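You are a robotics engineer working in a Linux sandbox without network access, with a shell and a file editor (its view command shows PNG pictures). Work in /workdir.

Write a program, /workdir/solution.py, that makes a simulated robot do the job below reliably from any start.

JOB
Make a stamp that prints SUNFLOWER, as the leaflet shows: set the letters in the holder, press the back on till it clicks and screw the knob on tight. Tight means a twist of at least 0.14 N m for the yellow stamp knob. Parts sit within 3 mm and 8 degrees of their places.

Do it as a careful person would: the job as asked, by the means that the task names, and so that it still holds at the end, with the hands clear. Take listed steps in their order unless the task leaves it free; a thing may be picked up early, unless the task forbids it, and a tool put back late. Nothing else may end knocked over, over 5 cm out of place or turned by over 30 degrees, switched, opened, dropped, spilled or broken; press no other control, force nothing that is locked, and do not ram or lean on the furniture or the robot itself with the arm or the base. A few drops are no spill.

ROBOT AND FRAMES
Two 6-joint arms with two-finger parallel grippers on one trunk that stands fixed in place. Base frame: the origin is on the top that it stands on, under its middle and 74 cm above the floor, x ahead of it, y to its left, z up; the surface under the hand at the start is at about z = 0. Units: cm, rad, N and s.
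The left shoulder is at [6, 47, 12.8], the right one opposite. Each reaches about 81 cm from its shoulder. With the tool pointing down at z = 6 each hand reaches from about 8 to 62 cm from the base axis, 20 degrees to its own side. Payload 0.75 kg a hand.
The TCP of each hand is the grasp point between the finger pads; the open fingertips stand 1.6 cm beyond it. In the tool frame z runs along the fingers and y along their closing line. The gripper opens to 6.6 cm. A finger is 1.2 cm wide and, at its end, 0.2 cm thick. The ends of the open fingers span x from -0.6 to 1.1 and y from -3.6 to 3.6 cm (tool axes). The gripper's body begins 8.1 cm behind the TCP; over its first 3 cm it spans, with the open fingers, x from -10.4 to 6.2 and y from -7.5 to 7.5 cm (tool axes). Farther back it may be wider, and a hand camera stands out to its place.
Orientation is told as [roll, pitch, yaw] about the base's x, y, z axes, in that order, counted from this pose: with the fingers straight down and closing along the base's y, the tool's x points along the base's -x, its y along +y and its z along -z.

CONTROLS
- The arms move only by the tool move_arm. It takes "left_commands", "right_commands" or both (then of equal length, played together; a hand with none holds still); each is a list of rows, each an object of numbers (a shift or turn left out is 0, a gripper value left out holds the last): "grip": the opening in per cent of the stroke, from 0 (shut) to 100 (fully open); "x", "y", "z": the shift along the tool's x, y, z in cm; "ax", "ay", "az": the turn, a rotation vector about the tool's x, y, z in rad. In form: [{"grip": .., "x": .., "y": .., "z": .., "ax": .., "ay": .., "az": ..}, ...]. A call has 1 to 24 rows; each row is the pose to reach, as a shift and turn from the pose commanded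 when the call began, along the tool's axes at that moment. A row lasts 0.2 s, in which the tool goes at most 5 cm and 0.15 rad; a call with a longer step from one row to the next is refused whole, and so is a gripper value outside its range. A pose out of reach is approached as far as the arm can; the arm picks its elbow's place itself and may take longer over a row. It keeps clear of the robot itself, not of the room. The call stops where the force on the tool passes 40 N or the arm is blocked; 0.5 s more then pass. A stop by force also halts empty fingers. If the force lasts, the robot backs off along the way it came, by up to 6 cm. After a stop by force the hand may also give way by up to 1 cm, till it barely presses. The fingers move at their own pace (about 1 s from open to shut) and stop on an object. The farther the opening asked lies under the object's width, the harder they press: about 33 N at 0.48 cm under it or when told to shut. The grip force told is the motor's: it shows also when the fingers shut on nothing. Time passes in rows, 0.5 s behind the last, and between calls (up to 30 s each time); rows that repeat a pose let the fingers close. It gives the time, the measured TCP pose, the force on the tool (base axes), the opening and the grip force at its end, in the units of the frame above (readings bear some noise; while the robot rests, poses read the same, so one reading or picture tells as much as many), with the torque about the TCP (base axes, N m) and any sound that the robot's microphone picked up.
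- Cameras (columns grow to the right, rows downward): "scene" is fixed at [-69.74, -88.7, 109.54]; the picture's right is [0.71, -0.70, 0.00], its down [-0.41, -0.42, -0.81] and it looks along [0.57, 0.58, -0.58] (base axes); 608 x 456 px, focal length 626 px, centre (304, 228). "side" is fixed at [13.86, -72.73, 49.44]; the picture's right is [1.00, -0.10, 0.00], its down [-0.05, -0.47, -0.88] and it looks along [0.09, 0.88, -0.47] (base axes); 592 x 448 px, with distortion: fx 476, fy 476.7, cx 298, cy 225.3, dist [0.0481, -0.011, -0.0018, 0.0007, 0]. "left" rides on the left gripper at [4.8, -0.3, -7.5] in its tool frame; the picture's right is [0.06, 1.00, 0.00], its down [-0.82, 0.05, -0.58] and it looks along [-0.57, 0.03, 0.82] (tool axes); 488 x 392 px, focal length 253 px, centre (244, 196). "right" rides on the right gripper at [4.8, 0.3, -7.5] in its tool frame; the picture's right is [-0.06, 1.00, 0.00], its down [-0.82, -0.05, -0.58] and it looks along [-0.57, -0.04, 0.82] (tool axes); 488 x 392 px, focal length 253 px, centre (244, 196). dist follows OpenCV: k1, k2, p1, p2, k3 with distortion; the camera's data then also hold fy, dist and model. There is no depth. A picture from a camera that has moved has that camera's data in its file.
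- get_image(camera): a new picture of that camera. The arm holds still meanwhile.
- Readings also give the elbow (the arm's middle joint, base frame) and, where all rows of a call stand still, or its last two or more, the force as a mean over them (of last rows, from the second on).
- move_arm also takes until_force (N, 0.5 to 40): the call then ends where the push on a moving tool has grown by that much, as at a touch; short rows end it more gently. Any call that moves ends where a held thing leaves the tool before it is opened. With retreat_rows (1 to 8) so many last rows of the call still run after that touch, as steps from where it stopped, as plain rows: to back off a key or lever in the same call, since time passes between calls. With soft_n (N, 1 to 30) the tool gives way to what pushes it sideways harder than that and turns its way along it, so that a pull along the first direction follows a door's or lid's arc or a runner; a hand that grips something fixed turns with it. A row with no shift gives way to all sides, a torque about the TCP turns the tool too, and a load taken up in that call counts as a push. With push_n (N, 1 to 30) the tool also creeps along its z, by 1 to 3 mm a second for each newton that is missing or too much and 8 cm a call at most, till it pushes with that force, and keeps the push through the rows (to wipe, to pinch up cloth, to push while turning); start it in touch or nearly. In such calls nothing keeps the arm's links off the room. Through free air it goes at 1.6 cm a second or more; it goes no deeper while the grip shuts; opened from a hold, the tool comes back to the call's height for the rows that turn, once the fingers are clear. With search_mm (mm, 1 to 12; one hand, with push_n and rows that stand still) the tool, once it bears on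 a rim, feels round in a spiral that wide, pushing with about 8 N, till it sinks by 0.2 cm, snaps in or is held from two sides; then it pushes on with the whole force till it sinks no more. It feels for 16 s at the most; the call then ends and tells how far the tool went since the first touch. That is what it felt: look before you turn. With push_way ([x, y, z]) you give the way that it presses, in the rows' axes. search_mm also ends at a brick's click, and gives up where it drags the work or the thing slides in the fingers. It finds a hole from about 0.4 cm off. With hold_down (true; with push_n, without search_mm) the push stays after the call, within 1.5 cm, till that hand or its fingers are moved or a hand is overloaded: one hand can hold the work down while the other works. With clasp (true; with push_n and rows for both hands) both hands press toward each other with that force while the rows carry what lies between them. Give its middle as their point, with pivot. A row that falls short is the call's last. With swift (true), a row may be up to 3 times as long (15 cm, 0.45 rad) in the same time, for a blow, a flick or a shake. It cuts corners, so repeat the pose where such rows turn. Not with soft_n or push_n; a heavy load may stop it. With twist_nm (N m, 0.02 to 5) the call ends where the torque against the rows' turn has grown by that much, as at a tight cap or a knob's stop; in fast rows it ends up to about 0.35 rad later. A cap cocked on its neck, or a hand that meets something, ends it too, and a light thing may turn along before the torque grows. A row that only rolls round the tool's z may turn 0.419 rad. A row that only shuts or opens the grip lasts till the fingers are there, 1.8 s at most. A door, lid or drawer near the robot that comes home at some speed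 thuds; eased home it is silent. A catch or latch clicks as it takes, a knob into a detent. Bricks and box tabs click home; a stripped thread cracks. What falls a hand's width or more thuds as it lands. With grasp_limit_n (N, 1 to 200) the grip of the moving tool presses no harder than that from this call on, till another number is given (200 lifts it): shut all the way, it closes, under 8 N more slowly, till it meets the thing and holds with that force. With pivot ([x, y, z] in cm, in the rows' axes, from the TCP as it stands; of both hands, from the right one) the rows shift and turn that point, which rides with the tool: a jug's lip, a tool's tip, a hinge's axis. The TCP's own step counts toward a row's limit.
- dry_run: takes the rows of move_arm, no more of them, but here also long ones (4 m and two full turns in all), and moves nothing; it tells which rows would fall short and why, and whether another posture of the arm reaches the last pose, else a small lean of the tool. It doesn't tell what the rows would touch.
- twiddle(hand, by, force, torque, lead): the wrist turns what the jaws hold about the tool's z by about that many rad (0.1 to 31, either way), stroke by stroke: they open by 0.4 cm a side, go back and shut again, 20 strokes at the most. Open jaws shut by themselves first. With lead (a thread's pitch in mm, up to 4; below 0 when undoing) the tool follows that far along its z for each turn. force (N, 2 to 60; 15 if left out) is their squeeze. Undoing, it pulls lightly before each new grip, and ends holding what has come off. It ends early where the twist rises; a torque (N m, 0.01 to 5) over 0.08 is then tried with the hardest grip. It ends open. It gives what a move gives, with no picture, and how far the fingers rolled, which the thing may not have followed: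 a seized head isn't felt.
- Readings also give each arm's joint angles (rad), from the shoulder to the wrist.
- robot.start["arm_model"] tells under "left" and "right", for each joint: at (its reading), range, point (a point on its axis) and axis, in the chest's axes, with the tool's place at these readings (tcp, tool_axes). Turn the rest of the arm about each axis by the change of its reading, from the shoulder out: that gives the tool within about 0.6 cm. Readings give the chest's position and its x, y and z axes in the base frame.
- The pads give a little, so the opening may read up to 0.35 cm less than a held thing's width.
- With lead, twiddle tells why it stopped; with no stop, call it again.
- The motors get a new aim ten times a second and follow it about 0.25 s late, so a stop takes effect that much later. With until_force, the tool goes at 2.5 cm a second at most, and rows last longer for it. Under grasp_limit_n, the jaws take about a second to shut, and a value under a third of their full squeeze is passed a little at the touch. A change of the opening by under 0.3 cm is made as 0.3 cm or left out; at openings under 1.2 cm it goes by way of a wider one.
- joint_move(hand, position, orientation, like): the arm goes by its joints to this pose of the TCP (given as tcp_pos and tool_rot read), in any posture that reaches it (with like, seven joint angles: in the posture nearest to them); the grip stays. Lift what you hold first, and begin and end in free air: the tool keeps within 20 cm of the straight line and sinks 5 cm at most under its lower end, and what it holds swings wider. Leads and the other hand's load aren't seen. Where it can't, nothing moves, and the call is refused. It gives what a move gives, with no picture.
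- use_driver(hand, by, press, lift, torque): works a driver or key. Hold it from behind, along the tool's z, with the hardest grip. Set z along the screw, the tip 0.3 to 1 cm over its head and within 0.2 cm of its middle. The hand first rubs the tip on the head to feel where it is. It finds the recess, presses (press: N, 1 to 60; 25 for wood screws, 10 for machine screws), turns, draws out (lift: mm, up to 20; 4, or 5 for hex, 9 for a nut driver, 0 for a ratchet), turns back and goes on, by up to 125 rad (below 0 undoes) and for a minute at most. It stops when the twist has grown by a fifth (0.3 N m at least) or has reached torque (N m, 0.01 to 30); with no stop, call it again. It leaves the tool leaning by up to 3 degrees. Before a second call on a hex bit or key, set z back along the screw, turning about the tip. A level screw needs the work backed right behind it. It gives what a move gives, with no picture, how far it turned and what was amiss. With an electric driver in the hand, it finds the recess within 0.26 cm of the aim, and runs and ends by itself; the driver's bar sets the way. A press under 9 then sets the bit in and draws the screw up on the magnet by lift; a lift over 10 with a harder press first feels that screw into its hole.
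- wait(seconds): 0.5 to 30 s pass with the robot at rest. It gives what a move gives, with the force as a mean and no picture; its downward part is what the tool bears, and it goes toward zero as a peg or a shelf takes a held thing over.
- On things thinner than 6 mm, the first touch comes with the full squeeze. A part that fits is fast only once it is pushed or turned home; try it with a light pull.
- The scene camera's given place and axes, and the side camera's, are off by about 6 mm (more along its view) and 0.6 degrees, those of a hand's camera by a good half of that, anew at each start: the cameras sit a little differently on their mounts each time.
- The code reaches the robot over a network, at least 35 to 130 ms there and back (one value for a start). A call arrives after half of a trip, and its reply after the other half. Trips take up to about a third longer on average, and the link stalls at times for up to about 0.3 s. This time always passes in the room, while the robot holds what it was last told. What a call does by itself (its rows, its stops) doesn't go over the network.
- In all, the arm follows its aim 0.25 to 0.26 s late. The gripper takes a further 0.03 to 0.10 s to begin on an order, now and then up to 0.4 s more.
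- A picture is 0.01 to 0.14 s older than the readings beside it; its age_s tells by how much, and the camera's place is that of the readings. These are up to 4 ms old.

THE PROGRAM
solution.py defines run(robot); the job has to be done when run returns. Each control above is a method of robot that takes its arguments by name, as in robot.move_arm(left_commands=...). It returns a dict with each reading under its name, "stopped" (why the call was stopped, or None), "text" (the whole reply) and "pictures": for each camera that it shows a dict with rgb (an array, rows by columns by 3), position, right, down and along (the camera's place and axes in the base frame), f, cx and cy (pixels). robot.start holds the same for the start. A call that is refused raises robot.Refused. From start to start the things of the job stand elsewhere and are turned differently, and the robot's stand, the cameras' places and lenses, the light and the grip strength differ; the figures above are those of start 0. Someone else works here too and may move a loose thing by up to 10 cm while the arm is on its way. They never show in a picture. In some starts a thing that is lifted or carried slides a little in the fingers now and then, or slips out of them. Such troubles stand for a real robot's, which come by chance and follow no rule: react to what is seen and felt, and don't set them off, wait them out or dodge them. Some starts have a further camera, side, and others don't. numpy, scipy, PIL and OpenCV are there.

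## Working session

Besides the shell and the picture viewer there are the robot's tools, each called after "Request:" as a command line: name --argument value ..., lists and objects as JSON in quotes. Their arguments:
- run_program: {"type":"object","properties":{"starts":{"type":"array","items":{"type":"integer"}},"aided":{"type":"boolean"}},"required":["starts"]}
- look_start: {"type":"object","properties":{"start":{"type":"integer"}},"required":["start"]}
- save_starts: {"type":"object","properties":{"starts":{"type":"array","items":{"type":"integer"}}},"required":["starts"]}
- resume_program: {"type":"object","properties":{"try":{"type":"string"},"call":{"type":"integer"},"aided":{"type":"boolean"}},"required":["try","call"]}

Start 0 reads:
time: 0.0
left_tcp_pos: [29.57, 19.54, 29.23]
left_tool_rot: [0.007, 0.007, 0.0]
left_ft_force: [0.3, -0.3, 0.7]
left_ft_torque: [0.02, -0.01, -0.02]
left_width: 6.6
left_finger_force: 0.1
left_joint angles: [0.862, 0.04, 0.0, 1.307, 0.002, 1.805, 0.86]
left_elbow: [10.71, 41.62, 42.5]
right_tcp_pos: [32.88, -13.05, 23.64]
right_tool_rot: [-0.009, 0.007, 0.002]
right_ft_force: [-0.1, 0.7, 0.1]
right_ft_torque: [-0.01, 0.01, 0.02]
right_width: 6.6
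right_finger_force: 0.0
right_joint angles: [0.901, 0.269, 0.0, 1.187, 0.0, 1.698, 0.899]
right_elbow: [14.52, -36.3, 40.11]
chest position: [-0.0, 0.01, 12.81]
chest axes: [[1.0, 0.0004, 0.0], [-0.0004, 1.0, 0.0], [0.0, 0.0, 1.0]]
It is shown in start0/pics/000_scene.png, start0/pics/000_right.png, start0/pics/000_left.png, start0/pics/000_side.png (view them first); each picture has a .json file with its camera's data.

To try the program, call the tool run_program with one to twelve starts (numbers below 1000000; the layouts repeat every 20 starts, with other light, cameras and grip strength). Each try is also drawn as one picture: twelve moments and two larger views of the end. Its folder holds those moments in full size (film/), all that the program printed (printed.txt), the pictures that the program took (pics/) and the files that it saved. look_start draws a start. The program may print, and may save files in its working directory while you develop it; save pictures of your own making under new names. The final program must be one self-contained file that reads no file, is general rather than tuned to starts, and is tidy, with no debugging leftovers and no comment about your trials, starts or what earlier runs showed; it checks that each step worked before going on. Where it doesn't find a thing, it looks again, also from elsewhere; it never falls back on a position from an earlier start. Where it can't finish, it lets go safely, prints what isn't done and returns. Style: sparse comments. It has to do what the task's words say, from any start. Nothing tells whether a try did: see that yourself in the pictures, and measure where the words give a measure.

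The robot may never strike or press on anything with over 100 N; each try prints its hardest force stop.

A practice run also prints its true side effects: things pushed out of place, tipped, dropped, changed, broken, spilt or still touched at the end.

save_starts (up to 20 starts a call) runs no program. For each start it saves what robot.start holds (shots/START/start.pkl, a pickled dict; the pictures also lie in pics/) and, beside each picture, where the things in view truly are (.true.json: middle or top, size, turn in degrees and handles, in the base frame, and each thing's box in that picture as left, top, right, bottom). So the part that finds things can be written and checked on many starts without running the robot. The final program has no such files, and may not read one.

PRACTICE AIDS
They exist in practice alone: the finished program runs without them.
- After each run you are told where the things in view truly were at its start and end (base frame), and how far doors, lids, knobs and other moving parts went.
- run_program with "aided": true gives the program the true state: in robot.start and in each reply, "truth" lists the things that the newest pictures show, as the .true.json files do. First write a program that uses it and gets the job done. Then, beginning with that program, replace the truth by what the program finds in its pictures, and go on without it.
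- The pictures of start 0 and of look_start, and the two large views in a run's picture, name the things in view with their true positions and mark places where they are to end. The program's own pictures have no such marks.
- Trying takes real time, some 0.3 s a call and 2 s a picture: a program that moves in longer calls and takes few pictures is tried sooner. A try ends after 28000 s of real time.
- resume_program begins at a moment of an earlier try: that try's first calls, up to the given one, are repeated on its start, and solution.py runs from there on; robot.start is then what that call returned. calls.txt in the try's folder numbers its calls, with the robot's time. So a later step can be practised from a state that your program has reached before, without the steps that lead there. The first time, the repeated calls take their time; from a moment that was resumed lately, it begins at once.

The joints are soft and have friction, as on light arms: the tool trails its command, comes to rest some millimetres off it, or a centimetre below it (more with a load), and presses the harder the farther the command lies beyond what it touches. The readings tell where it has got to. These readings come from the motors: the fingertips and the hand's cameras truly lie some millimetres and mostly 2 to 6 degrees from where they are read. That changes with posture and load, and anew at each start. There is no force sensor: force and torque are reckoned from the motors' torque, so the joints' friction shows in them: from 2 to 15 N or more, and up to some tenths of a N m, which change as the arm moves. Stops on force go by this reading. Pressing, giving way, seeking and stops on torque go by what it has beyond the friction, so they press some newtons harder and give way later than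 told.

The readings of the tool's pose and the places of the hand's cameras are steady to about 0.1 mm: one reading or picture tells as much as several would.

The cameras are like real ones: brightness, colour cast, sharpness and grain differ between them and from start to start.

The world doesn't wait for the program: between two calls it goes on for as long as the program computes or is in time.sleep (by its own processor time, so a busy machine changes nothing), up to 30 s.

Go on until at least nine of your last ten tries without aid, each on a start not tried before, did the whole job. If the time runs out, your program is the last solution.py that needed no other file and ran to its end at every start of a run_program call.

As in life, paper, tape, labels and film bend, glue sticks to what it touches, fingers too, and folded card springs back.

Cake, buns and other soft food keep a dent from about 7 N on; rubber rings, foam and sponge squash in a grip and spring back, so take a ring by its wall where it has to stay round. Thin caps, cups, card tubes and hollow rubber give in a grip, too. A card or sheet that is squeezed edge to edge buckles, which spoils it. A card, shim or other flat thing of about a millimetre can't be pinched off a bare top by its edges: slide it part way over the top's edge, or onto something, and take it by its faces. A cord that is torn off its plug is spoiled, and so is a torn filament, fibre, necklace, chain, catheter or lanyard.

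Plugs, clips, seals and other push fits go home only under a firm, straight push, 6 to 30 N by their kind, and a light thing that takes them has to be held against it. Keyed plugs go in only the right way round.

```bash
cd /workdir; ls -laR . | head -50; cat start0/pics/*.json; nproc; free -g; python3 -V; pip list 2>/dev/null
```

```text
.:
total 16
drwxr-xr-x  4 agent agent 4096 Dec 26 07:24 .
drwxr-xr-x 22 root  root  4096 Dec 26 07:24 ..
drwxr-xr-x  2 agent agent 4096 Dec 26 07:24 pics
drwxr-xr-x  3 agent agent 4096 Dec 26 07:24 start0

./pics:
total 8
drwxr-xr-x 2 agent agent 4096 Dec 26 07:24 .
drwxr-xr-x 4 agent agent 4096 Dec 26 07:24 ..

./start0:
total 12
drwxr-xr-x 3 agent agent 4096 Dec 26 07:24 .
drwxr-xr-x 4 agent agent 4096 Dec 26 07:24 ..
drwxr-xr-x 2 agent agent 4096 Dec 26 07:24 pics

./start0/pics:
total 1360
drwxr-xr-x 2 agent agent   4096 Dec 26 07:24 .
drwxr-xr-x 3 agent agent   4096 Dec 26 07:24 ..
-rw-r--r-- 1 agent agent    191 Jan  1  1970 000_left.json
-rw-r--r-- 1 agent agent 268541 Jan  1  1970 000_left.png
-rw-r--r-- 1 agent agent    197 Jan  1  1970 000_right.json
-rw-r--r-- 1 agent agent 242421 Jan  1  1970 000_right.png
-rw-r--r-- 1 agent agent    195 Jan  1  1970 000_scene.json
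-rw-r--r-- 1 agent agent 443986 Jan  1  1970 000_scene.png
-rw-r--r-- 1 agent agent    273 Jan  1  1970 000_side.json
-rw-r--r-- 1 agent agent 403777 Jan  1  1970 000_side.png
{"position": [24.88, 19.19, 36.7], "right": [-0.06, 0.9982, 0.0086], "down": [0.8202, 0.0445, 0.5704], "along": [0.569, 0.0413, -0.8214], "f": 253.4, "cx": 244.0, "cy": 196.0, "age_s": 0.047}{"position": [28.25, -12.72, 31.17], "right": [0.0579, 0.9982, -0.0089], "down": [0.8203, -0.0424, 0.5705], "along": [0.569, -0.0404, -0.8213], "f": 253.4, "cx": 244.0, "cy": 196.0, "age_s": 0.039}{"position": [-69.74, -88.7, 109.54], "right": [0.7128, -0.7014, 0.0], "down": [-0.4091, -0.4157, -0.8123], "along": [0.5698, 0.579, -0.5832], "f": 626.4, "cx": 304.0, "cy": 228.0, "age_s": 0.03}{"position": [13.86, -72.73, 49.44], "right": [0.9953, -0.0965, 0.0], "down": [-0.0452, -0.4665, -0.8834], "along": [0.0852, 0.8792, -0.4687], "f": 476.0, "cx": 298.0, "cy": 225.3, "fy": 476.7, "dist": [0.0481, -0.011, -0.0018, 0.0007, 0], "model": "radial", "age_s": 0.02}2
               total        used        free      shared  buff/cache   available
Mem:               3           0           3           0           0           3
Swap:              0           0           0
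Python 3.13.15
```

View /workdir/start0/pics/000_scene.png

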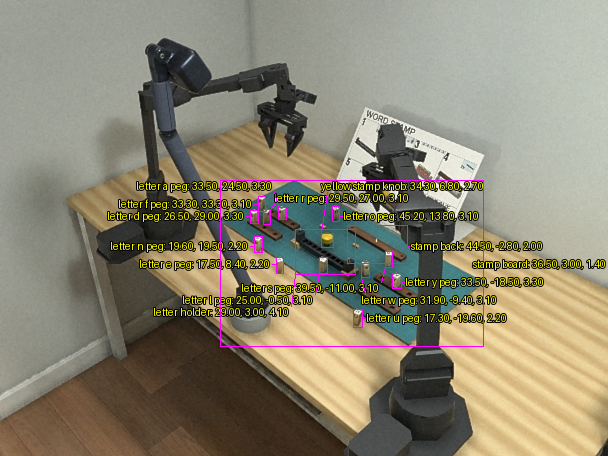

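View /workdir/start0/pics/000_right.png

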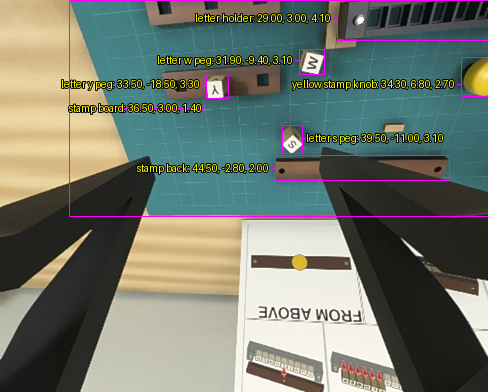

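View /workdir/start0/pics/000_left.png

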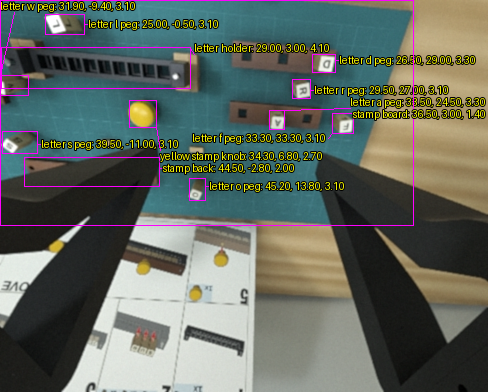

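View /workdir/start0/pics/000_side.png

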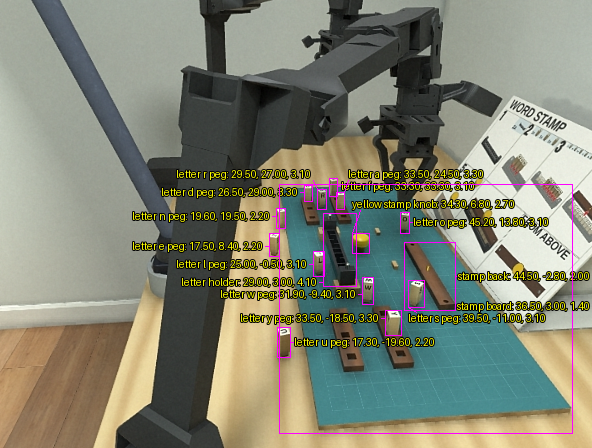

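Request:
save_starts --starts '[0,1,2,3,4,5,6,7,8,9,10,11,12,13,14,15,16,17,18,19]'

```text
shots/0: start.pkl, pics/000_scene.true.json, pics/000_right.true.json, pics/000_left.true.json, pics/000_side.true.json
shots/1: start.pkl, pics/000_scene.true.json, pics/000_right.true.json, pics/000_left.true.json, pics/000_side.true.json
shots/2: start.pkl, pics/000_scene.true.json, pics/000_right.true.json, pics/000_left.true.json, pics/000_side.true.json
shots/3: start.pkl, pics/000_scene.true.json, pics/000_right.true.json, pics/000_left.true.json, pics/000_side.true.json
shots/4: start.pkl, pics/000_scene.true.json, pics/000_right.true.json, pics/000_left.true.json, pics/000_side.true.json
shots/5: start.pkl, pics/000_scene.true.json, pics/000_right.true.json, pics/000_left.true.json, pics/000_side.true.json
shots/6: start.pkl, pics/000_scene.true.json, pics/000_right.true.json, pics/000_left.true.json, pics/000_side.true.json
shots/7: start.pkl, pics/000_scene.true.json, pics/000_right.true.json, pics/000_left.true.json, pics/000_side.true.json
shots/8: start.pkl, pics/000_scene.true.json, pics/000_right.true.json, pics/000_left.true.json, pics/000_side.true.json
shots/9: start.pkl, pics/000_scene.true.json, pics/000_right.true.json, pics/000_left.true.json, pics/000_side.true.json
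shots/10: start.pkl, pics/000_scene.true.json, pics/000_right.true.json, pics/000_left.true.json, pics/000_side.true.json
shots/11: start.pkl, pics/000_scene.true.json, pics/000_right.true.json, pics/000_left.true.json, pics/000_side.true.json
shots/12: start.pkl, pics/000_scene.true.json, pics/000_right.true.json, pics/000_left.true.json, pics/000_side.true.json
shots/13: start.pkl, pics/000_scene.true.json, pics/000_right.true.json, pics/000_left.true.json, pics/000_side.true.json
shots/14: start.pkl, pics/000_scene.true.json, pics/000_right.true.json, pics/000_left.true.json, pics/000_side.true.json
shots/15: start.pkl, pics/000_scene.true.json, pics/000_right.true.json, pics/000_left.true.json, pics/000_side.true.json
shots/16: start.pkl, pics/000_scene.true.json, pics/000_right.true.json, pics/000_left.true.json, pics/000_side.true.json
shots/17: start.pkl, pics/000_scene.true.json, pics/000_right.true.json, pics/000_left.true.json, pics/000_side.true.json
shots/18: start.pkl, pics/000_scene.true.json, pics/000_right.true.json, pics/000_left.true.json, pics/000_side.true.json
shots/19: start.pkl, pics/000_scene.true.json, pics/000_right.true.json, pics/000_left.true.json, pics/000_side.true.json
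```

```bash
cd /workdir; mkdir -p tmp; cat > tmp/up.py <<'E'
import sys,cv2
f=sys.argv[1]; o=sys.argv[2]; s=float(sys.argv[3])
im=cv2.imread(f)
if len(sys.argv)>4:
    x0,y0,x1,y1=map(int,sys.argv[4:8]); im=im[y0:y1,x0:x1]
cv2.imwrite(o,cv2.resize(im,None,fx=s,fy=s,interpolation=cv2.INTER_CUBIC))
E
python3 tmp/up.py shots/0/pics/000_side.png tmp/a.png 4 260 80 592 440; python3 tmp/up.py shots/0/pics/000_right.png tmp/b.png 3; python3 tmp/up.py shots/0/pics/000_left.png tmp/c.png 3;python3 tmp/up.py shots/0/pics/000_scene.png tmp/d.png 5 220 90 500 350
```

```text
(no output)
```

View /workdir/tmp/a.png

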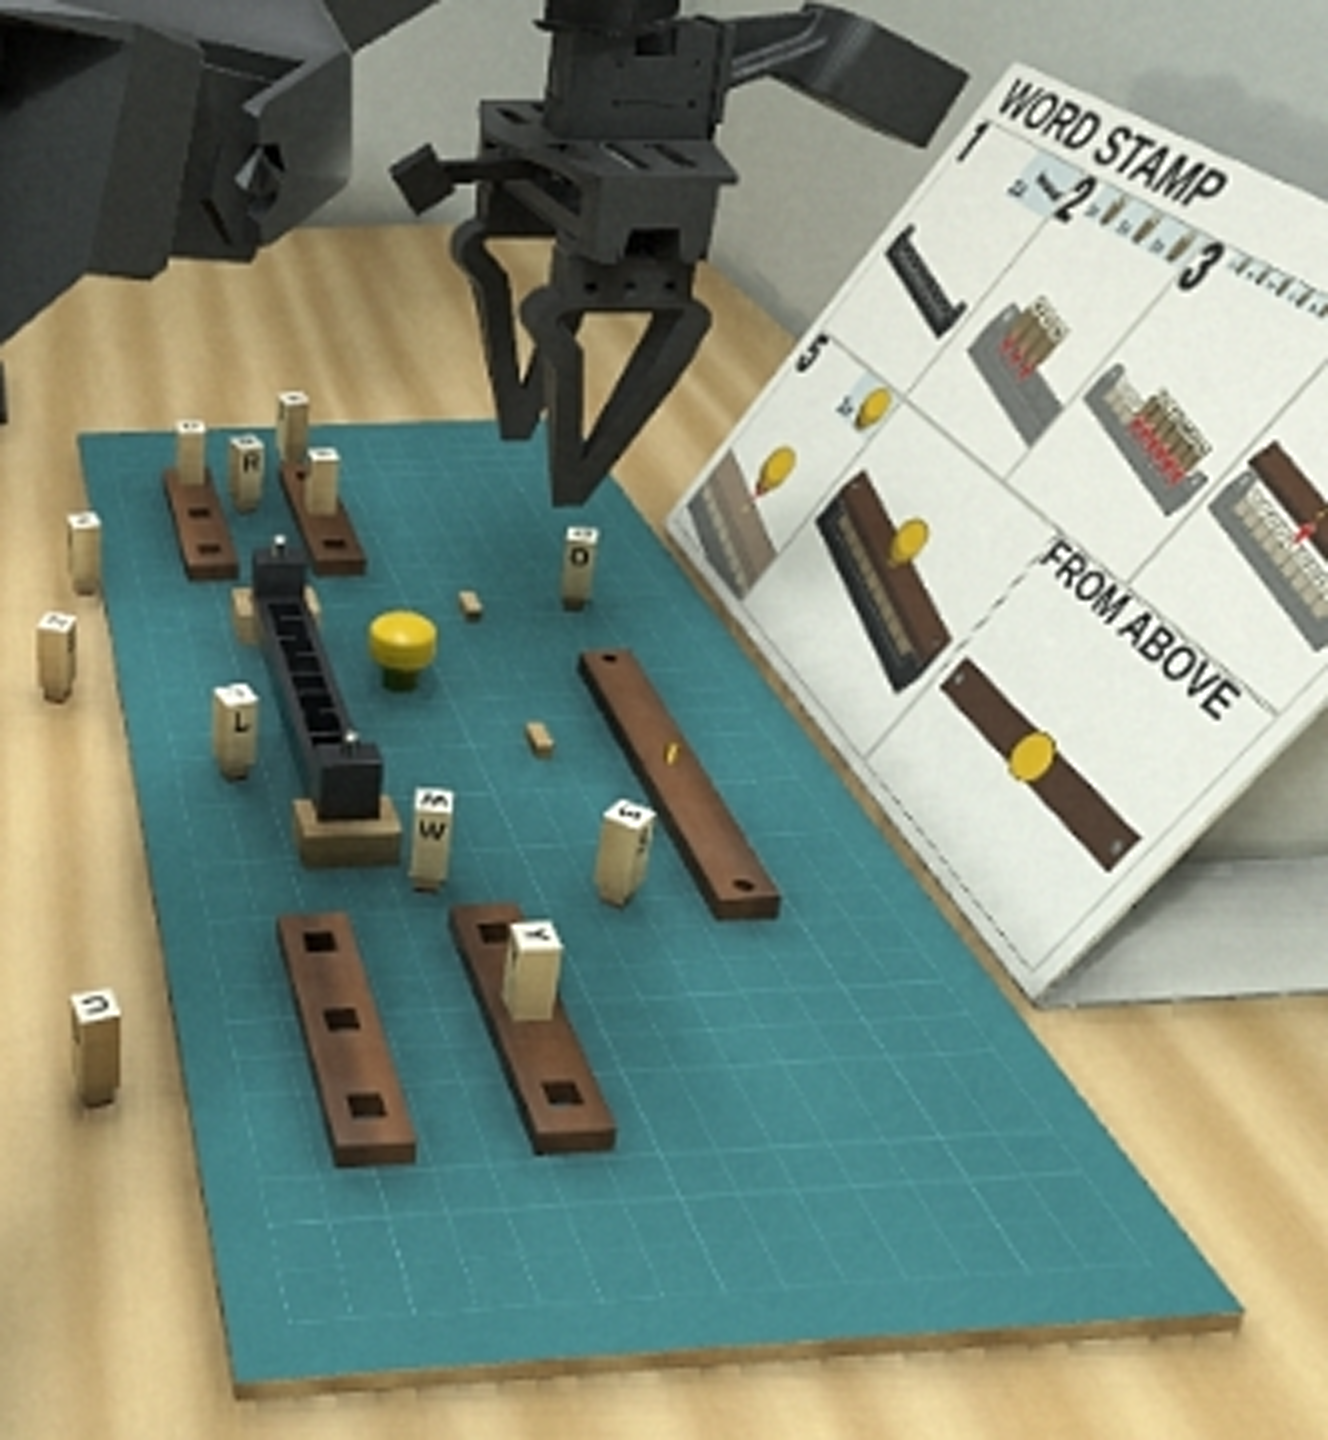

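View /workdir/tmp/b.png

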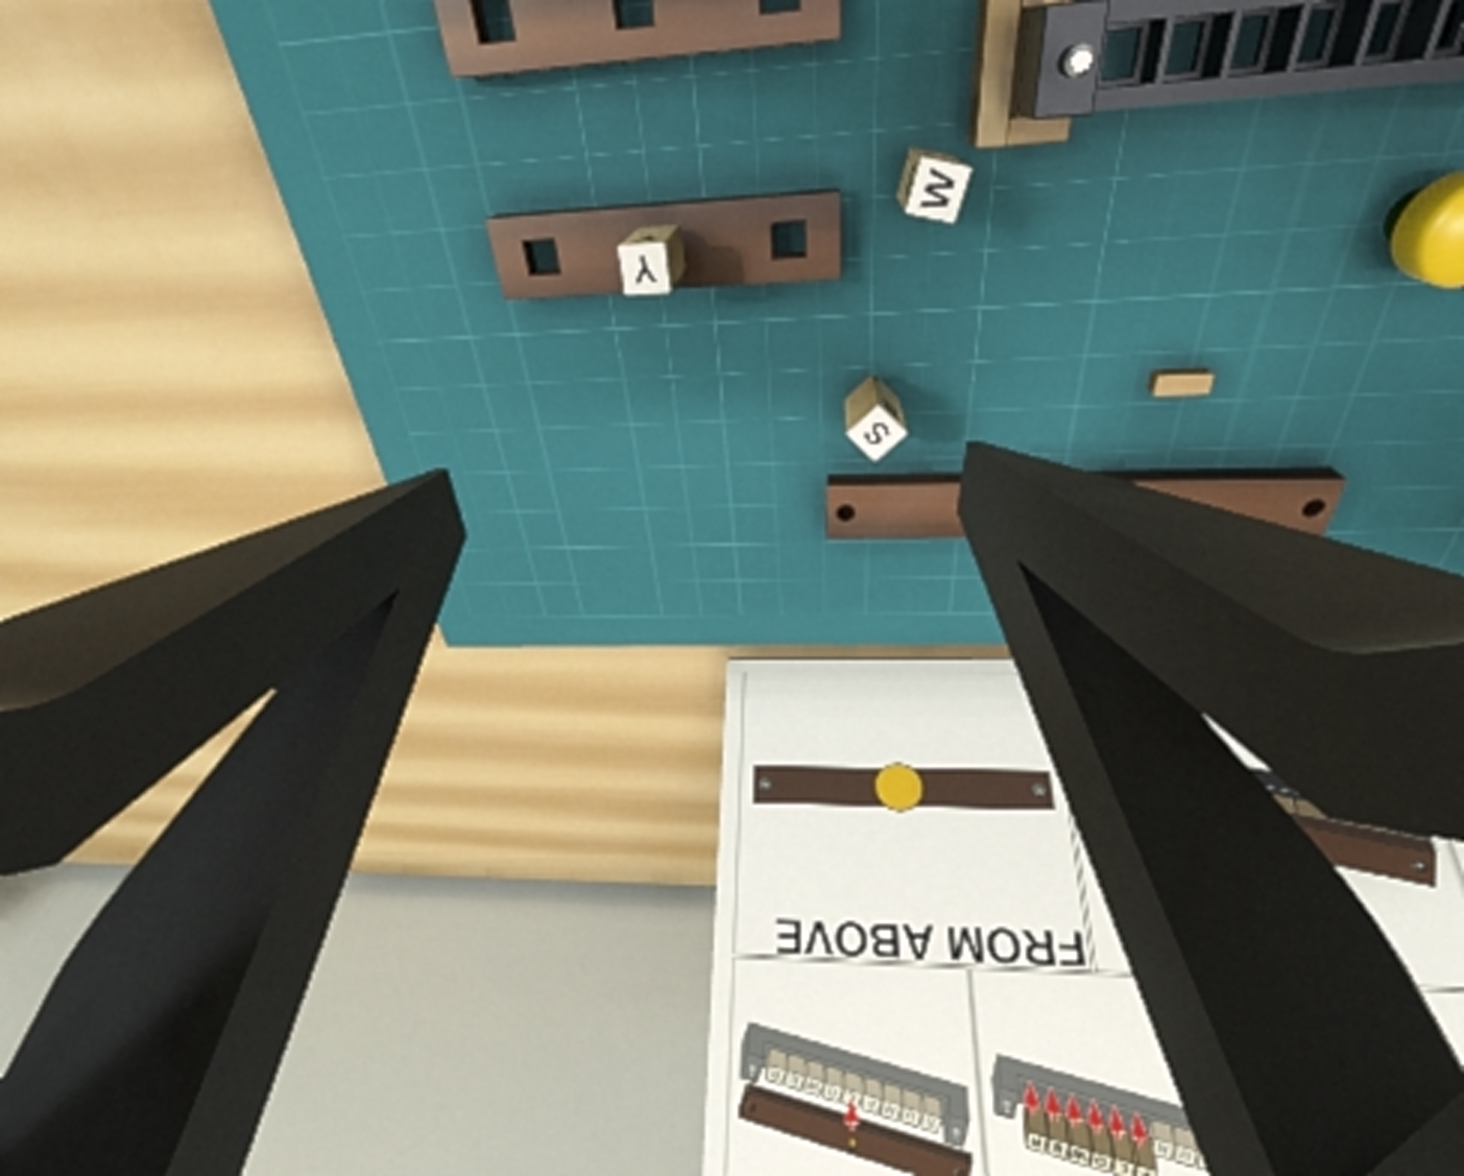

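View /workdir/tmp/c.png

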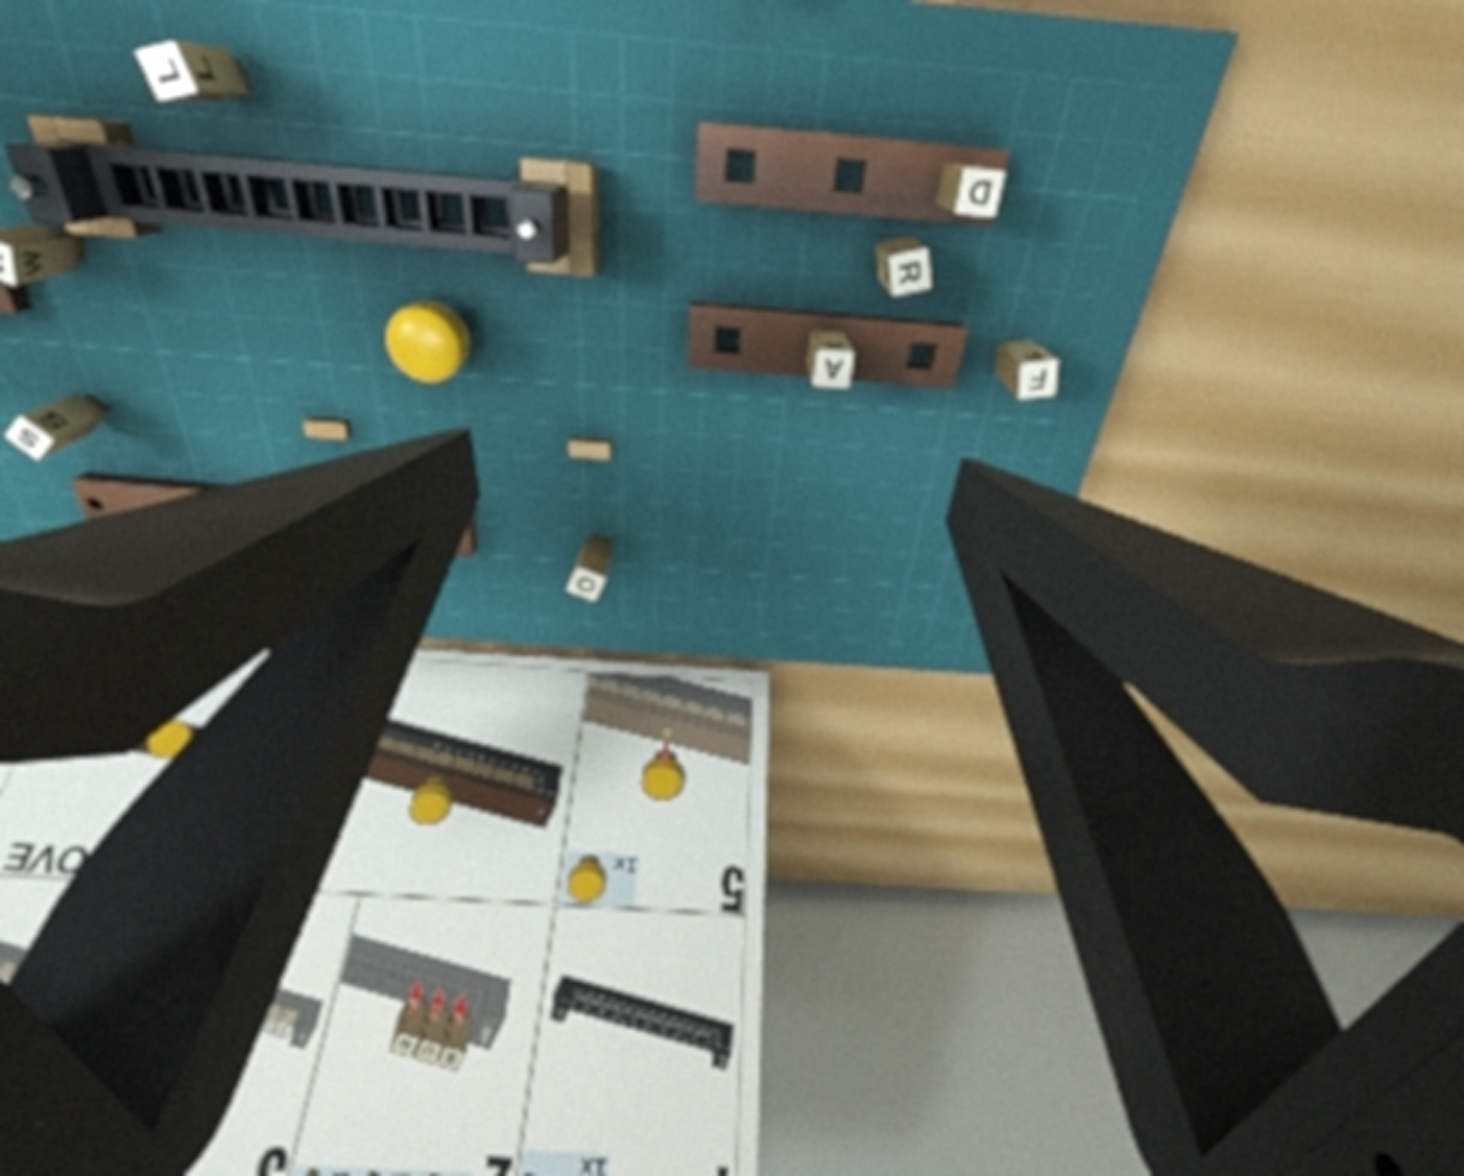

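View /workdir/tmp/d.png

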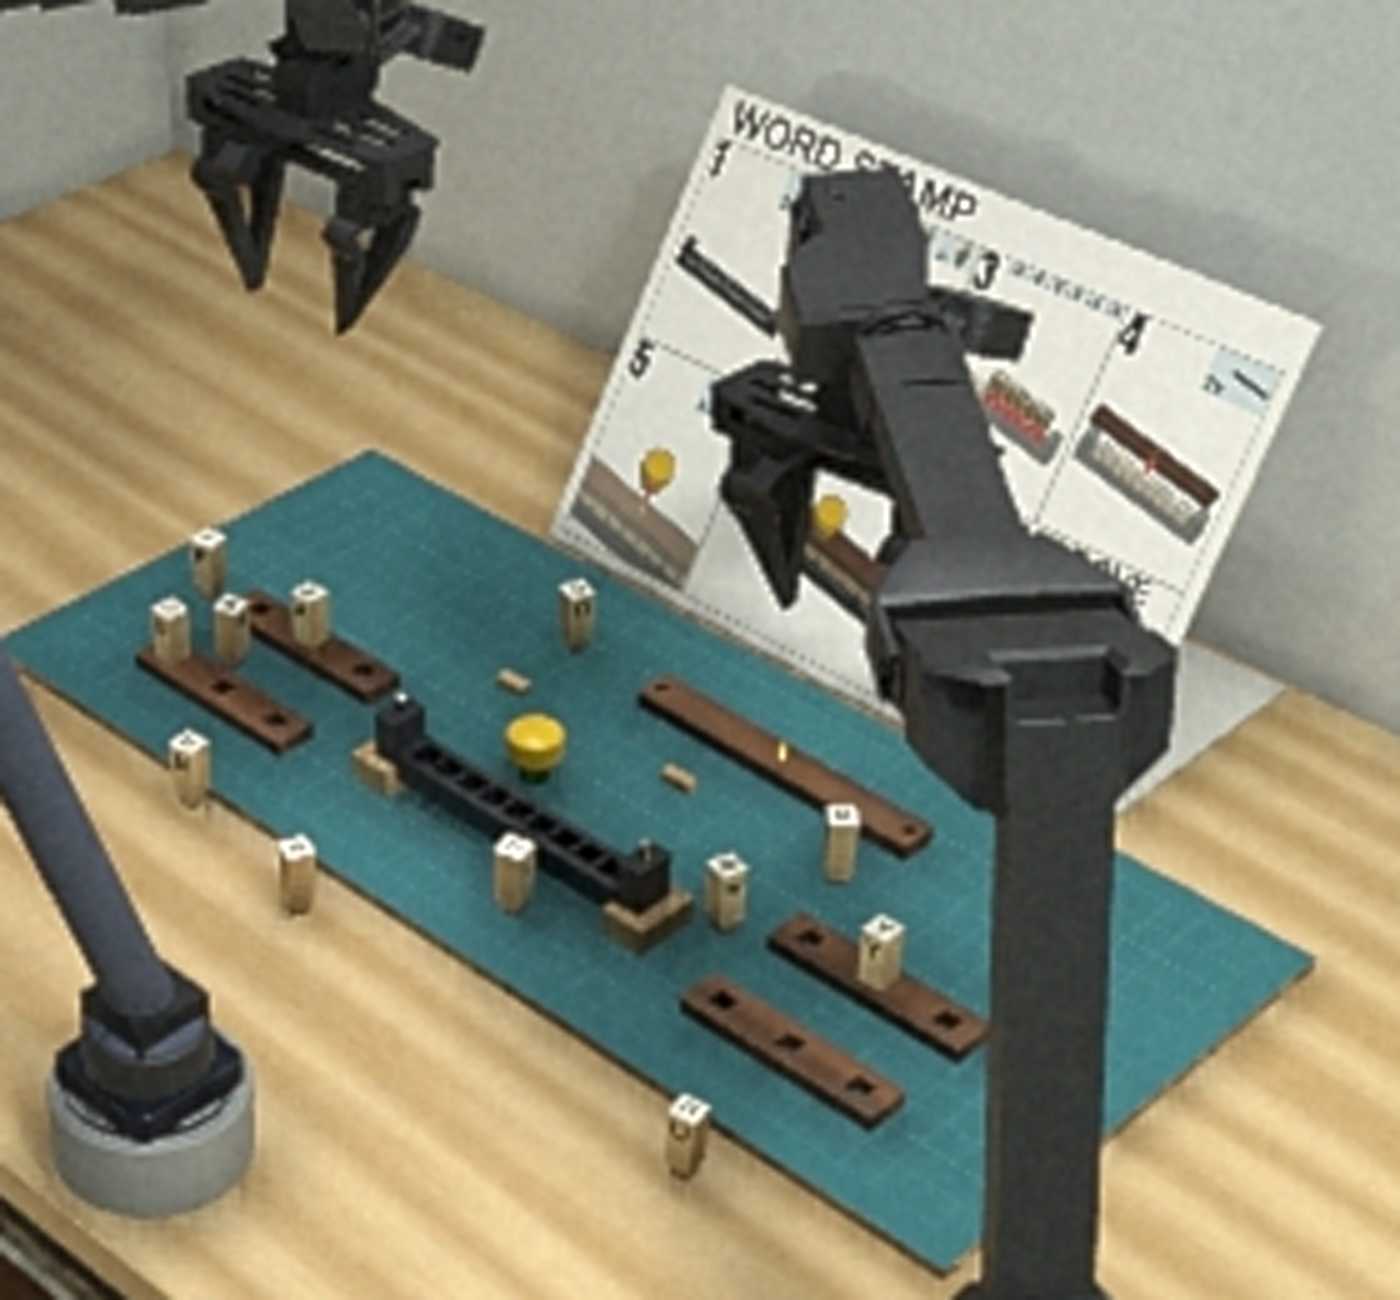

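```bash
cd /workdir; cat > tmp/lay.py <<'E'
import json,glob,pickle
for s in range(20):
    T={}
    for f in glob.glob(f'shots/{s}/pics/*.true.json'):
        for t in json.load(open(f))['things']: T[t['name']]=t
    d=pickle.load(open(f'shots/{s}/start.pkl','rb'))
    print('==',s,list(d['pictures']),d['left_tcp_pos'],d['right_tcp_pos'],d['chest position'],d['chest axes'][0])
    print('  ','; '.join(f"{n.replace('letter ','').replace(' peg','').replace('stamp ','')} {t['centre'][0]},{t['centre'][1]},{t['centre'][2]} y{t['yaw']:.0f}"+(f" t{t['tilt']}" if t['tilt'] else '') for n,t in sorted(T.items())))
E
python3 tmp/lay.py
python3 -c "
import cv2,numpy as np
ims=[cv2.imread(f'shots/{s}/pics/000_scene.png') for s in range(20)]
print([i.shape for i in ims])
ims=[cv2.resize(i,(608,456)) for i in ims]
cv2.imwrite('tmp/a.png',np.vstack([np.hstack(ims[i*3:i*3+3]) for i in range(3)]))
cv2.imwrite('tmp/b.png',np.vstack([np.hstack(ims[9+i*3:9+i*3+3]) for i in range(3)]))
"
```

```text
== 0 ['scene', 'right', 'left', 'side'] [29.57, 19.54, 29.23] [32.88, -13.05, 23.64] [-0.0, 0.01, 12.81] [1.0, 0.0004, 0.0]
   a 33.5,24.5,3.3 y-90; d 26.5,29.0,3.3 y-90; e 17.5,8.4,2.2 y-113; f 33.3,33.3,3.1 y-78; holder 29.0,3.0,4.1 y-90; l 25.0,-0.5,3.1 y-165; n 19.6,19.5,2.2 y-80; o 45.2,13.8,3.1 y159; r 29.5,27.0,3.1 y16; s 39.5,-11.0,3.1 y-136; u 17.3,-19.6,2.2 y101; w 31.9,-9.4,3.1 y165; y 33.5,-18.5,3.3 y-90; back 44.5,-2.8,2.0 y-91; board 36.5,3.0,1.4 y-90; yellow knob 34.3,6.8,2.7 y-151
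== 1 ['scene', 'right', 'left', 'side'] [33.24, 12.26, 23.54] [31.29, -16.57, 23.74] [-0.0, -0.02, 12.8] [1.0, 0.0004, 0.0]
   a 33.5,24.5,3.3 y-90; d 26.5,29.0,3.3 y-90; e 29.0,17.1,3.1 y127; f 38.4,35.7,3.1 y5; holder 29.0,3.0,4.1 y-90; l 28.9,-12.5,3.1 y105; n 23.7,-21.1,3.1 y0; o 43.8,3.4,3.1 y-107; r 21.6,24.3,3.1 y16; s 44.9,-16.6,3.1 y125; u 22.5,-5.7,3.1 y59; w 37.5,-19.5,3.1 y110; y 33.5,-18.5,3.3 y-90; back 39.8,14.8,2.7 y87 t4; board 36.5,3.0,1.4 y-90; yellow knob 42.6,-10.1,2.7 y-76
== 2 ['scene', 'right', 'left', 'side'] [33.57, 11.39, 23.52] [32.9, -13.12, 23.61] [0.01, -0.01, 12.82] [1.0, 0.0004, 0.0]
   a 33.5,24.5,3.3 y-90; d 26.5,29.0,3.3 y-90; e 30.3,22.6,3.1 y65; f 36.1,35.7,3.1 y36; holder 29.0,3.0,4.1 y-90; l 25.3,12.5,3.1 y163; n 30.3,-23.1,3.1 y-76; o 35.8,8.5,3.1 y-19; r 18.8,19.8,2.2 y-45; s 36.8,-14.5,3.1 y-105; u 23.8,-10.3,3.1 y151; w 32.0,-29.1,3.1 y56; y 33.5,-18.5,3.3 y-90; back 44.5,-5.4,2.0 y100; board 36.5,3.0,1.4 y-90; yellow knob 46.0,13.7,2.7 y-13
== 3 ['scene', 'right', 'left', 'side'] [34.35, 8.92, 23.59] [30.74, -17.53, 28.46] [0.01, 0.0, 12.81] [1.0, 0.0, 0.0]
   a 28.5,19.5,3.3 y-90; d 21.5,24.0,3.3 y-90; e 16.0,10.6,3.1 y-160; f 32.8,30.0,3.1 y125; holder 24.0,-2.0,4.1 y-90; l 25.6,-31.7,3.1 y98; n 17.1,-2.1,3.1 y38; o 34.5,12.7,3.1 y-47; r 16.8,2.4,3.1 y-24; s 37.7,-15.5,3.1 y18; u 12.9,-10.9,0.8 y88 t90; w 31.5,-24.6,3.1 y-37; y 28.5,-23.5,3.3 y-90; back 36.9,5.0,2.0 y-16; board 31.5,-2.0,1.4 y-90; yellow knob 32.0,-11.3,2.7 y-180
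== 4 ['scene', 'right', 'left', 'side'] [33.05, 12.76, 23.62] [33.55, -11.25, 23.6] [-0.01, 0.0, 12.78] [1.0, 0.0004, 0.0]
   a 33.5,24.5,3.3 y-90; d 26.5,29.0,3.3 y-90; e 19.1,4.0,2.2 y23; f 37.8,28.3,3.1 y77; holder 29.0,3.0,4.1 y-90; l 18.8,-7.5,2.2 y66; n 21.2,-0.4,3.1 y-89; o 47.9,-4.7,3.1 y72; r 23.3,8.5,3.1 y110; s 32.9,3.0,3.1 y-69; u 17.7,-14.1,2.2 y-154; w 33.1,-29.4,3.1 y66; y 33.5,-18.5,3.3 y-90; back 41.7,-1.4,2.3 y-82 t19; board 36.5,3.0,1.4 y-90; yellow knob 34.4,7.9,2.7 y180
== 5 ['scene', 'right', 'left', 'side'] [28.05, 7.41, 27.04] [31.45, -16.38, 23.65] [-0.0, 0.01, 12.79] [1.0, 0.0, 0.0]
   a 28.5,24.5,3.3 y-90; d 21.5,29.0,3.3 y-90; e 11.2,9.6,0.8 y81 t90; f 28.5,29.0,3.3 y-90; holder 24.0,3.0,4.1 y-90; l 12.7,-5.8,2.2 y38; n 13.5,-16.4,0.8 y-49 t90; o 30.7,8.5,3.1 y119; r 18.4,1.8,3.1 y35; s 28.9,-7.9,3.1 y146; u 16.1,-5.2,3.1 y-144; w 33.0,-30.0,3.1 y-59; y 28.5,-18.5,3.3 y-90; back 36.5,23.5,2.0 y65; board 31.5,3.0,1.4 y-90; yellow knob 42.9,-3.6,2.7 y-99
== 6 ['scene', 'right', 'left', 'side'] [28.98, 1.26, 23.45] [29.87, -29.29, 31.15] [0.0, -0.01, 12.8] [1.0, 0.0004, 0.0]
   a 33.5,14.5,3.3 y-90; d 26.5,19.0,3.3 y-90; e 19.6,2.7,2.2 y-70; f 33.6,23.0,3.1 y113; holder 29.0,-7.0,4.1 y-90; l 17.0,-0.9,2.2 y-165; n 28.3,-36.4,3.1 y-144; o 47.4,-11.9,3.1 y98; r 22.3,-10.1,3.1 y24; s 38.1,-15.9,3.1 y-154; u 19.7,-16.5,2.2 y174; w 36.1,-38.8,3.1 y-96; y 33.5,-28.5,3.3 y-90; back 36.5,-0.4,2.0 y89; board 36.5,-7.0,1.4 y-90; yellow knob 45.9,-19.6,2.7 y-64
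== 7 ['scene', 'right', 'left', 'side'] [33.91, 10.45, 23.54] [31.24, -16.68, 23.72] [-0.01, -0.0, 12.81] [1.0, 0.0, 0.0]
   a 33.5,24.5,3.3 y-90; d 26.5,29.0,3.3 y-90; e 26.0,-9.6,3.1 y-23; f 36.3,36.4,3.1 y-106; holder 29.0,3.0,4.1 y-90; l 22.7,0.6,3.1 y-87; n 24.0,-3.5,3.1 y135; o 45.1,0.1,3.1 y-47; r 18.6,2.5,2.2 y179; s 34.1,14.6,3.1 y-143; u 21.7,-14.4,3.1 y59; w 36.1,-28.8,3.1 y115; y 33.5,-18.5,3.3 y-90; back 43.7,18.0,2.0 y117; board 36.5,3.0,1.4 y-90; yellow knob 45.9,-6.6,2.7 y-14
== 8 ['scene', 'right', 'left', 'side'] [33.99, 30.6, 29.43] [35.19, -4.34, 23.41] [0.02, -0.01, 12.8] [1.0, 0.0, 0.0]
   a 33.5,34.5,3.3 y-90; d 26.5,39.0,3.3 y-90; e 20.9,28.8,3.1 y-18; f 33.5,48.3,3.1 y-52; holder 29.0,13.0,4.1 y-90; l 15.5,18.1,0.8 y-150 t90; n 17.3,-2.8,2.2 y165; o 32.4,25.8,3.1 y19; r 16.8,32.9,2.2 y137; s 34.1,5.9,3.1 y8; u 21.0,3.8,3.1 y-113; w 36.0,-15.7,3.1 y6; y 33.5,-8.5,3.3 y-90; back 45.6,21.7,2.0 y64; board 36.5,13.0,1.4 y-90; yellow knob 45.3,-3.8,2.7 y-145
== 9 ['scene', 'right', 'left', 'side'] [34.85, 6.51, 23.47] [30.82, -17.48, 29.06] [-0.01, 0.02, 12.8] [1.0, 0.0, 0.0]
   a 28.5,19.5,3.3 y-90; e 11.7,-15.3,2.2 y2; f 31.9,30.3,3.1 y82; holder 24.0,-2.0,4.1 y-90; l 25.4,-27.7,3.1 y148; n 19.3,-3.6,3.1 y-177; o 31.7,19.5,3.1 y94; r 12.6,-3.0,2.2 y81; s 34.0,-21.1,3.1 y-115; u 17.7,4.5,3.1 y-9; w 28.6,-31.4,3.1 y165; y 28.5,-23.5,3.3 y-90; back 37.8,-0.5,2.0 y149; board 31.5,-2.0,1.4 y-90; leaflet 58.3,-2.0,13.3 y-90; yellow knob 35.5,-9.8,2.7 y-98
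== 10 ['scene', 'right', 'left', 'side'] [30.15, 18.65, 27.18] [34.19, -9.21, 23.53] [0.0, 0.0, 12.81] [1.0, 0.0004, 0.0]
   a 33.5,29.5,3.3 y-90; d 26.5,34.0,3.3 y-90; e 22.4,-0.3,3.1 y-90; f 34.1,38.9,3.1 y93; holder 29.0,8.0,4.1 y-90; l 26.9,-21.2,3.1 y73; n 25.4,0.3,3.1 y-165; o 34.1,17.0,3.1 y-132; r 17.4,9.7,2.2 y-18; s 43.8,-8.1,3.1 y152; u 19.2,-3.5,2.2 y118; w 33.7,-24.3,3.1 y113; y 33.5,-13.5,3.3 y-90; back 45.8,21.9,2.0 y104; board 36.5,8.0,1.4 y-90; yellow knob 37.3,1.5,2.7 y-77
== 11 ['scene', 'right', 'left', 'side'] [29.77, 19.31, 28.35] [33.75, -10.68, 23.56] [-0.01, 0.0, 12.82] [1.0, 0.0004, 0.0]
   a 33.5,24.5,3.3 y-90; d 26.5,29.0,3.3 y-90; e 30.7,15.7,3.1 y-41; f 34.4,37.0,3.1 y-172; holder 29.0,3.0,4.1 y-90; l 21.0,9.6,3.1 y-166; n 19.2,-0.6,2.2 y-47; o 47.0,17.8,3.1 y-163; r 22.9,25.7,3.1 y47; s 37.6,0.5,3.1 y-174; u 28.9,-13.8,3.1 y-24; w 37.4,-29.8,3.1 y112; y 33.5,-18.5,3.3 y-90; back 37.5,15.6,2.0 y92; board 36.5,3.0,1.4 y-90; yellow knob 45.6,4.5,2.7 y157
== 12 ['scene', 'right', 'left', 'side'] [34.23, 9.33, 23.47] [31.68, -15.84, 23.61] [-0.02, -0.02, 12.8] [1.0, 0.0004, 0.0]
   a 33.5,24.5,3.3 y-90; d 26.5,29.0,3.3 y-90; e 25.2,-2.2,3.1 y-180; f 37.8,38.0,3.1 y-137; holder 29.0,3.0,4.1 y-90; l 19.1,-1.8,2.2 y15; n 24.3,16.6,3.1 y10; o 45.5,13.9,3.1 y107; r 22.5,5.7,3.1 y-158; s 46.8,-17.2,3.1 y78; u 29.4,-15.8,3.1 y34; w 36.2,-28.2,3.1 y-116; y 33.5,-18.5,3.3 y-90; back 39.5,7.0,2.8 y-90; board 36.5,3.0,1.4 y-90; yellow knob 43.3,-9.1,2.7 y67
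== 13 ['scene', 'right', 'left', 'side'] [33.76, 10.83, 23.57] [30.6, -17.81, 23.75] [-0.0, 0.01, 12.8] [1.0, 0.0, 0.0]
   a 28.5,19.5,3.3 y-90; d 21.5,24.0,3.3 y-90; e 12.7,17.1,2.2 y-58; f 30.3,30.5,3.1 y-21; holder 24.0,-2.0,4.1 y-90; l 13.3,3.4,2.2 y82; n 17.2,-19.8,3.1 y-15; o 38.1,-2.6,3.1 y26; r 20.0,4.3,3.1 y15; s 34.9,-22.1,3.1 y33; u 20.1,-5.2,3.1 y-137; w 30.6,-31.6,3.1 y95; y 28.5,-23.5,3.3 y-90; back 35.0,14.2,2.5 y95 t3; board 31.5,-2.0,1.4 y-90; yellow knob 28.5,0.7,2.7 y178
== 14 ['scene', 'right', 'left', 'side'] [32.42, 14.41, 23.61] [33.61, -11.13, 23.58] [-0.01, -0.01, 12.78] [1.0, 0.0004, 0.0]
   a 33.5,24.5,3.3 y-90; d 26.5,29.0,3.3 y-90; e 26.2,16.0,3.1 y-170; f 34.4,32.2,3.1 y135; holder 29.0,3.0,4.1 y-90; l 18.2,-3.6,2.2 y-163; n 17.1,9.6,0.8 y-128 t90; o 38.1,-3.5,3.1 y6; r 23.1,-3.1,3.1 y-115; s 44.7,-3.0,3.1 y-11; u 14.7,4.1,0.8 y-124 t90; w 36.6,-28.4,3.1 y82; y 33.5,-18.5,3.3 y-90; back 43.4,9.8,2.0 y40; board 36.5,3.0,1.4 y-90; yellow knob 36.0,-14.1,2.7 y-137
== 15 ['scene', 'right', 'left', 'side'] [34.07, 9.78, 23.56] [32.71, -26.14, 23.79] [-0.0, 0.0, 12.8] [1.0, 0.0, 0.0]
   a 28.5,19.5,3.3 y-90; d 21.5,24.0,3.3 y-90; e 21.4,-14.3,3.1 y88; f 32.4,23.6,3.1 y-11; holder 24.0,-2.0,4.1 y-90; l 12.6,-21.9,2.2 y21; n 18.4,-7.5,3.1 y-129; o 35.1,14.5,3.1 y70; r 12.1,3.0,2.2 y-170; s 39.7,-19.2,3.1 y-28; u 17.8,-1.9,3.1 y22; w 30.5,-37.0,3.1 y9; y 28.5,-23.5,3.3 y-90; back 34.4,-6.1,2.7 y-88 t4; board 31.5,-2.0,1.4 y-90; yellow knob 40.5,-5.9,2.7 y24
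== 16 ['scene', 'right', 'left', 'side'] [34.26, 9.14, 23.51] [30.42, -18.16, 26.71] [-0.0, 0.01, 12.8] [1.0, 0.0004, 0.0]
   a 33.5,24.5,3.3 y-90; d 26.5,29.0,3.3 y-90; e 29.5,27.5,3.1 y-115; f 34.8,36.4,3.1 y-98; holder 29.0,3.0,4.1 y-90; l 26.6,-11.1,3.1 y-106; n 24.3,-7.4,3.1 y168; o 44.4,-0.5,3.1 y-107; r 24.2,2.1,3.1 y-70; s 43.8,-18.5,3.1 y-2; u 18.7,-20.7,2.2 y19; w 36.9,-30.0,3.1 y21; y 33.5,-18.5,3.3 y-90; back 37.1,-3.4,2.0 y-72; board 36.5,3.0,1.4 y-90; yellow knob 46.0,4.5,2.7 y49
== 17 ['scene', 'right', 'left', 'side'] [37.19, 34.52, 23.69] [28.94, -1.72, 23.42] [0.0, -0.01, 12.79] [1.0, 0.0, 0.0]
   a 33.5,34.5,3.3 y-90; d 26.5,39.0,3.3 y-90; e 25.2,15.7,3.1 y-164; f 36.4,35.9,3.1 y-16; holder 29.0,13.0,4.1 y-90; l 27.5,0.2,2.4 y-90 t58; n 17.5,10.6,2.2 y-83; o 44.0,30.2,3.1 y60; r 22.6,36.5,3.1 y-19; s 48.7,17.1,3.1 y-81; u 18.6,6.7,2.2 y49; w 36.6,-17.9,3.1 y-147; y 33.5,-8.5,3.3 y-90; back 39.5,17.0,2.8 y-90; board 36.5,13.0,1.4 y-90; yellow knob 34.4,7.8,2.7 y-76
== 18 ['scene', 'right', 'left', 'side'] [35.64, 21.96, 23.65] [33.09, -12.76, 26.88] [-0.02, 0.01, 12.81] [1.0, 0.0004, 0.0]
   a 33.5,24.5,3.3 y-90; d 26.5,29.0,3.3 y-90; e 27.1,16.2,3.1 y21; f 35.8,37.0,3.1 y-84; holder 29.0,3.0,4.1 y-90; l 16.7,-14.8,2.2 y-154; n 20.7,-15.6,3.1 y116; o 35.3,12.4,3.1 y4; r 23.5,21.3,3.1 y-4; s 33.7,-1.3,3.1 y116; u 24.2,1.4,3.1 y-123; w 37.5,-20.6,3.1 y-8; y 33.5,-18.5,3.3 y-90; back 45.8,20.4,2.0 y87; board 36.5,3.0,1.4 y-90; yellow knob 41.9,-1.9,2.7 y-42
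== 19 ['scene', 'right', 'left', 'side'] [31.22, 16.66, 23.66] [34.48, -8.2, 23.54] [0.0, 0.01, 12.79] [1.0, 0.0004, 0.0]
   a 33.5,34.5,3.3 y-90; d 26.5,39.0,3.3 y-90; e 23.1,25.0,3.1 y-136; f 38.5,41.3,3.1 y-121; holder 29.0,13.0,4.1 y-90; l 21.9,-5.6,3.1 y-90; n 16.7,-7.5,2.2 y81; o 36.5,-2.5,3.1 y53; r 22.7,19.1,3.1 y-156; s 33.4,21.3,3.1 y-8; u 27.9,-18.6,3.1 y80; w 33.3,-21.6,3.1 y-60; y 33.5,-8.5,3.3 y-90; back 43.6,15.1,2.0 y-95; board 36.5,13.0,1.4 y-90; yellow knob 44.9,-2.0,2.7 y-163
[(456, 608, 3), (456, 608, 3), (456, 608, 3), (456, 608, 3), (456, 608, 3), (456, 608, 3), (456, 608, 3), (456, 608, 3), (456, 608, 3), (456, 608, 3), (456, 608, 3), (456, 608, 3), (456, 608, 3), (456, 608, 3), (456, 608, 3), (456, 608, 3), (456, 608, 3), (456, 608, 3), (456, 608, 3), (456, 608, 3)]
```

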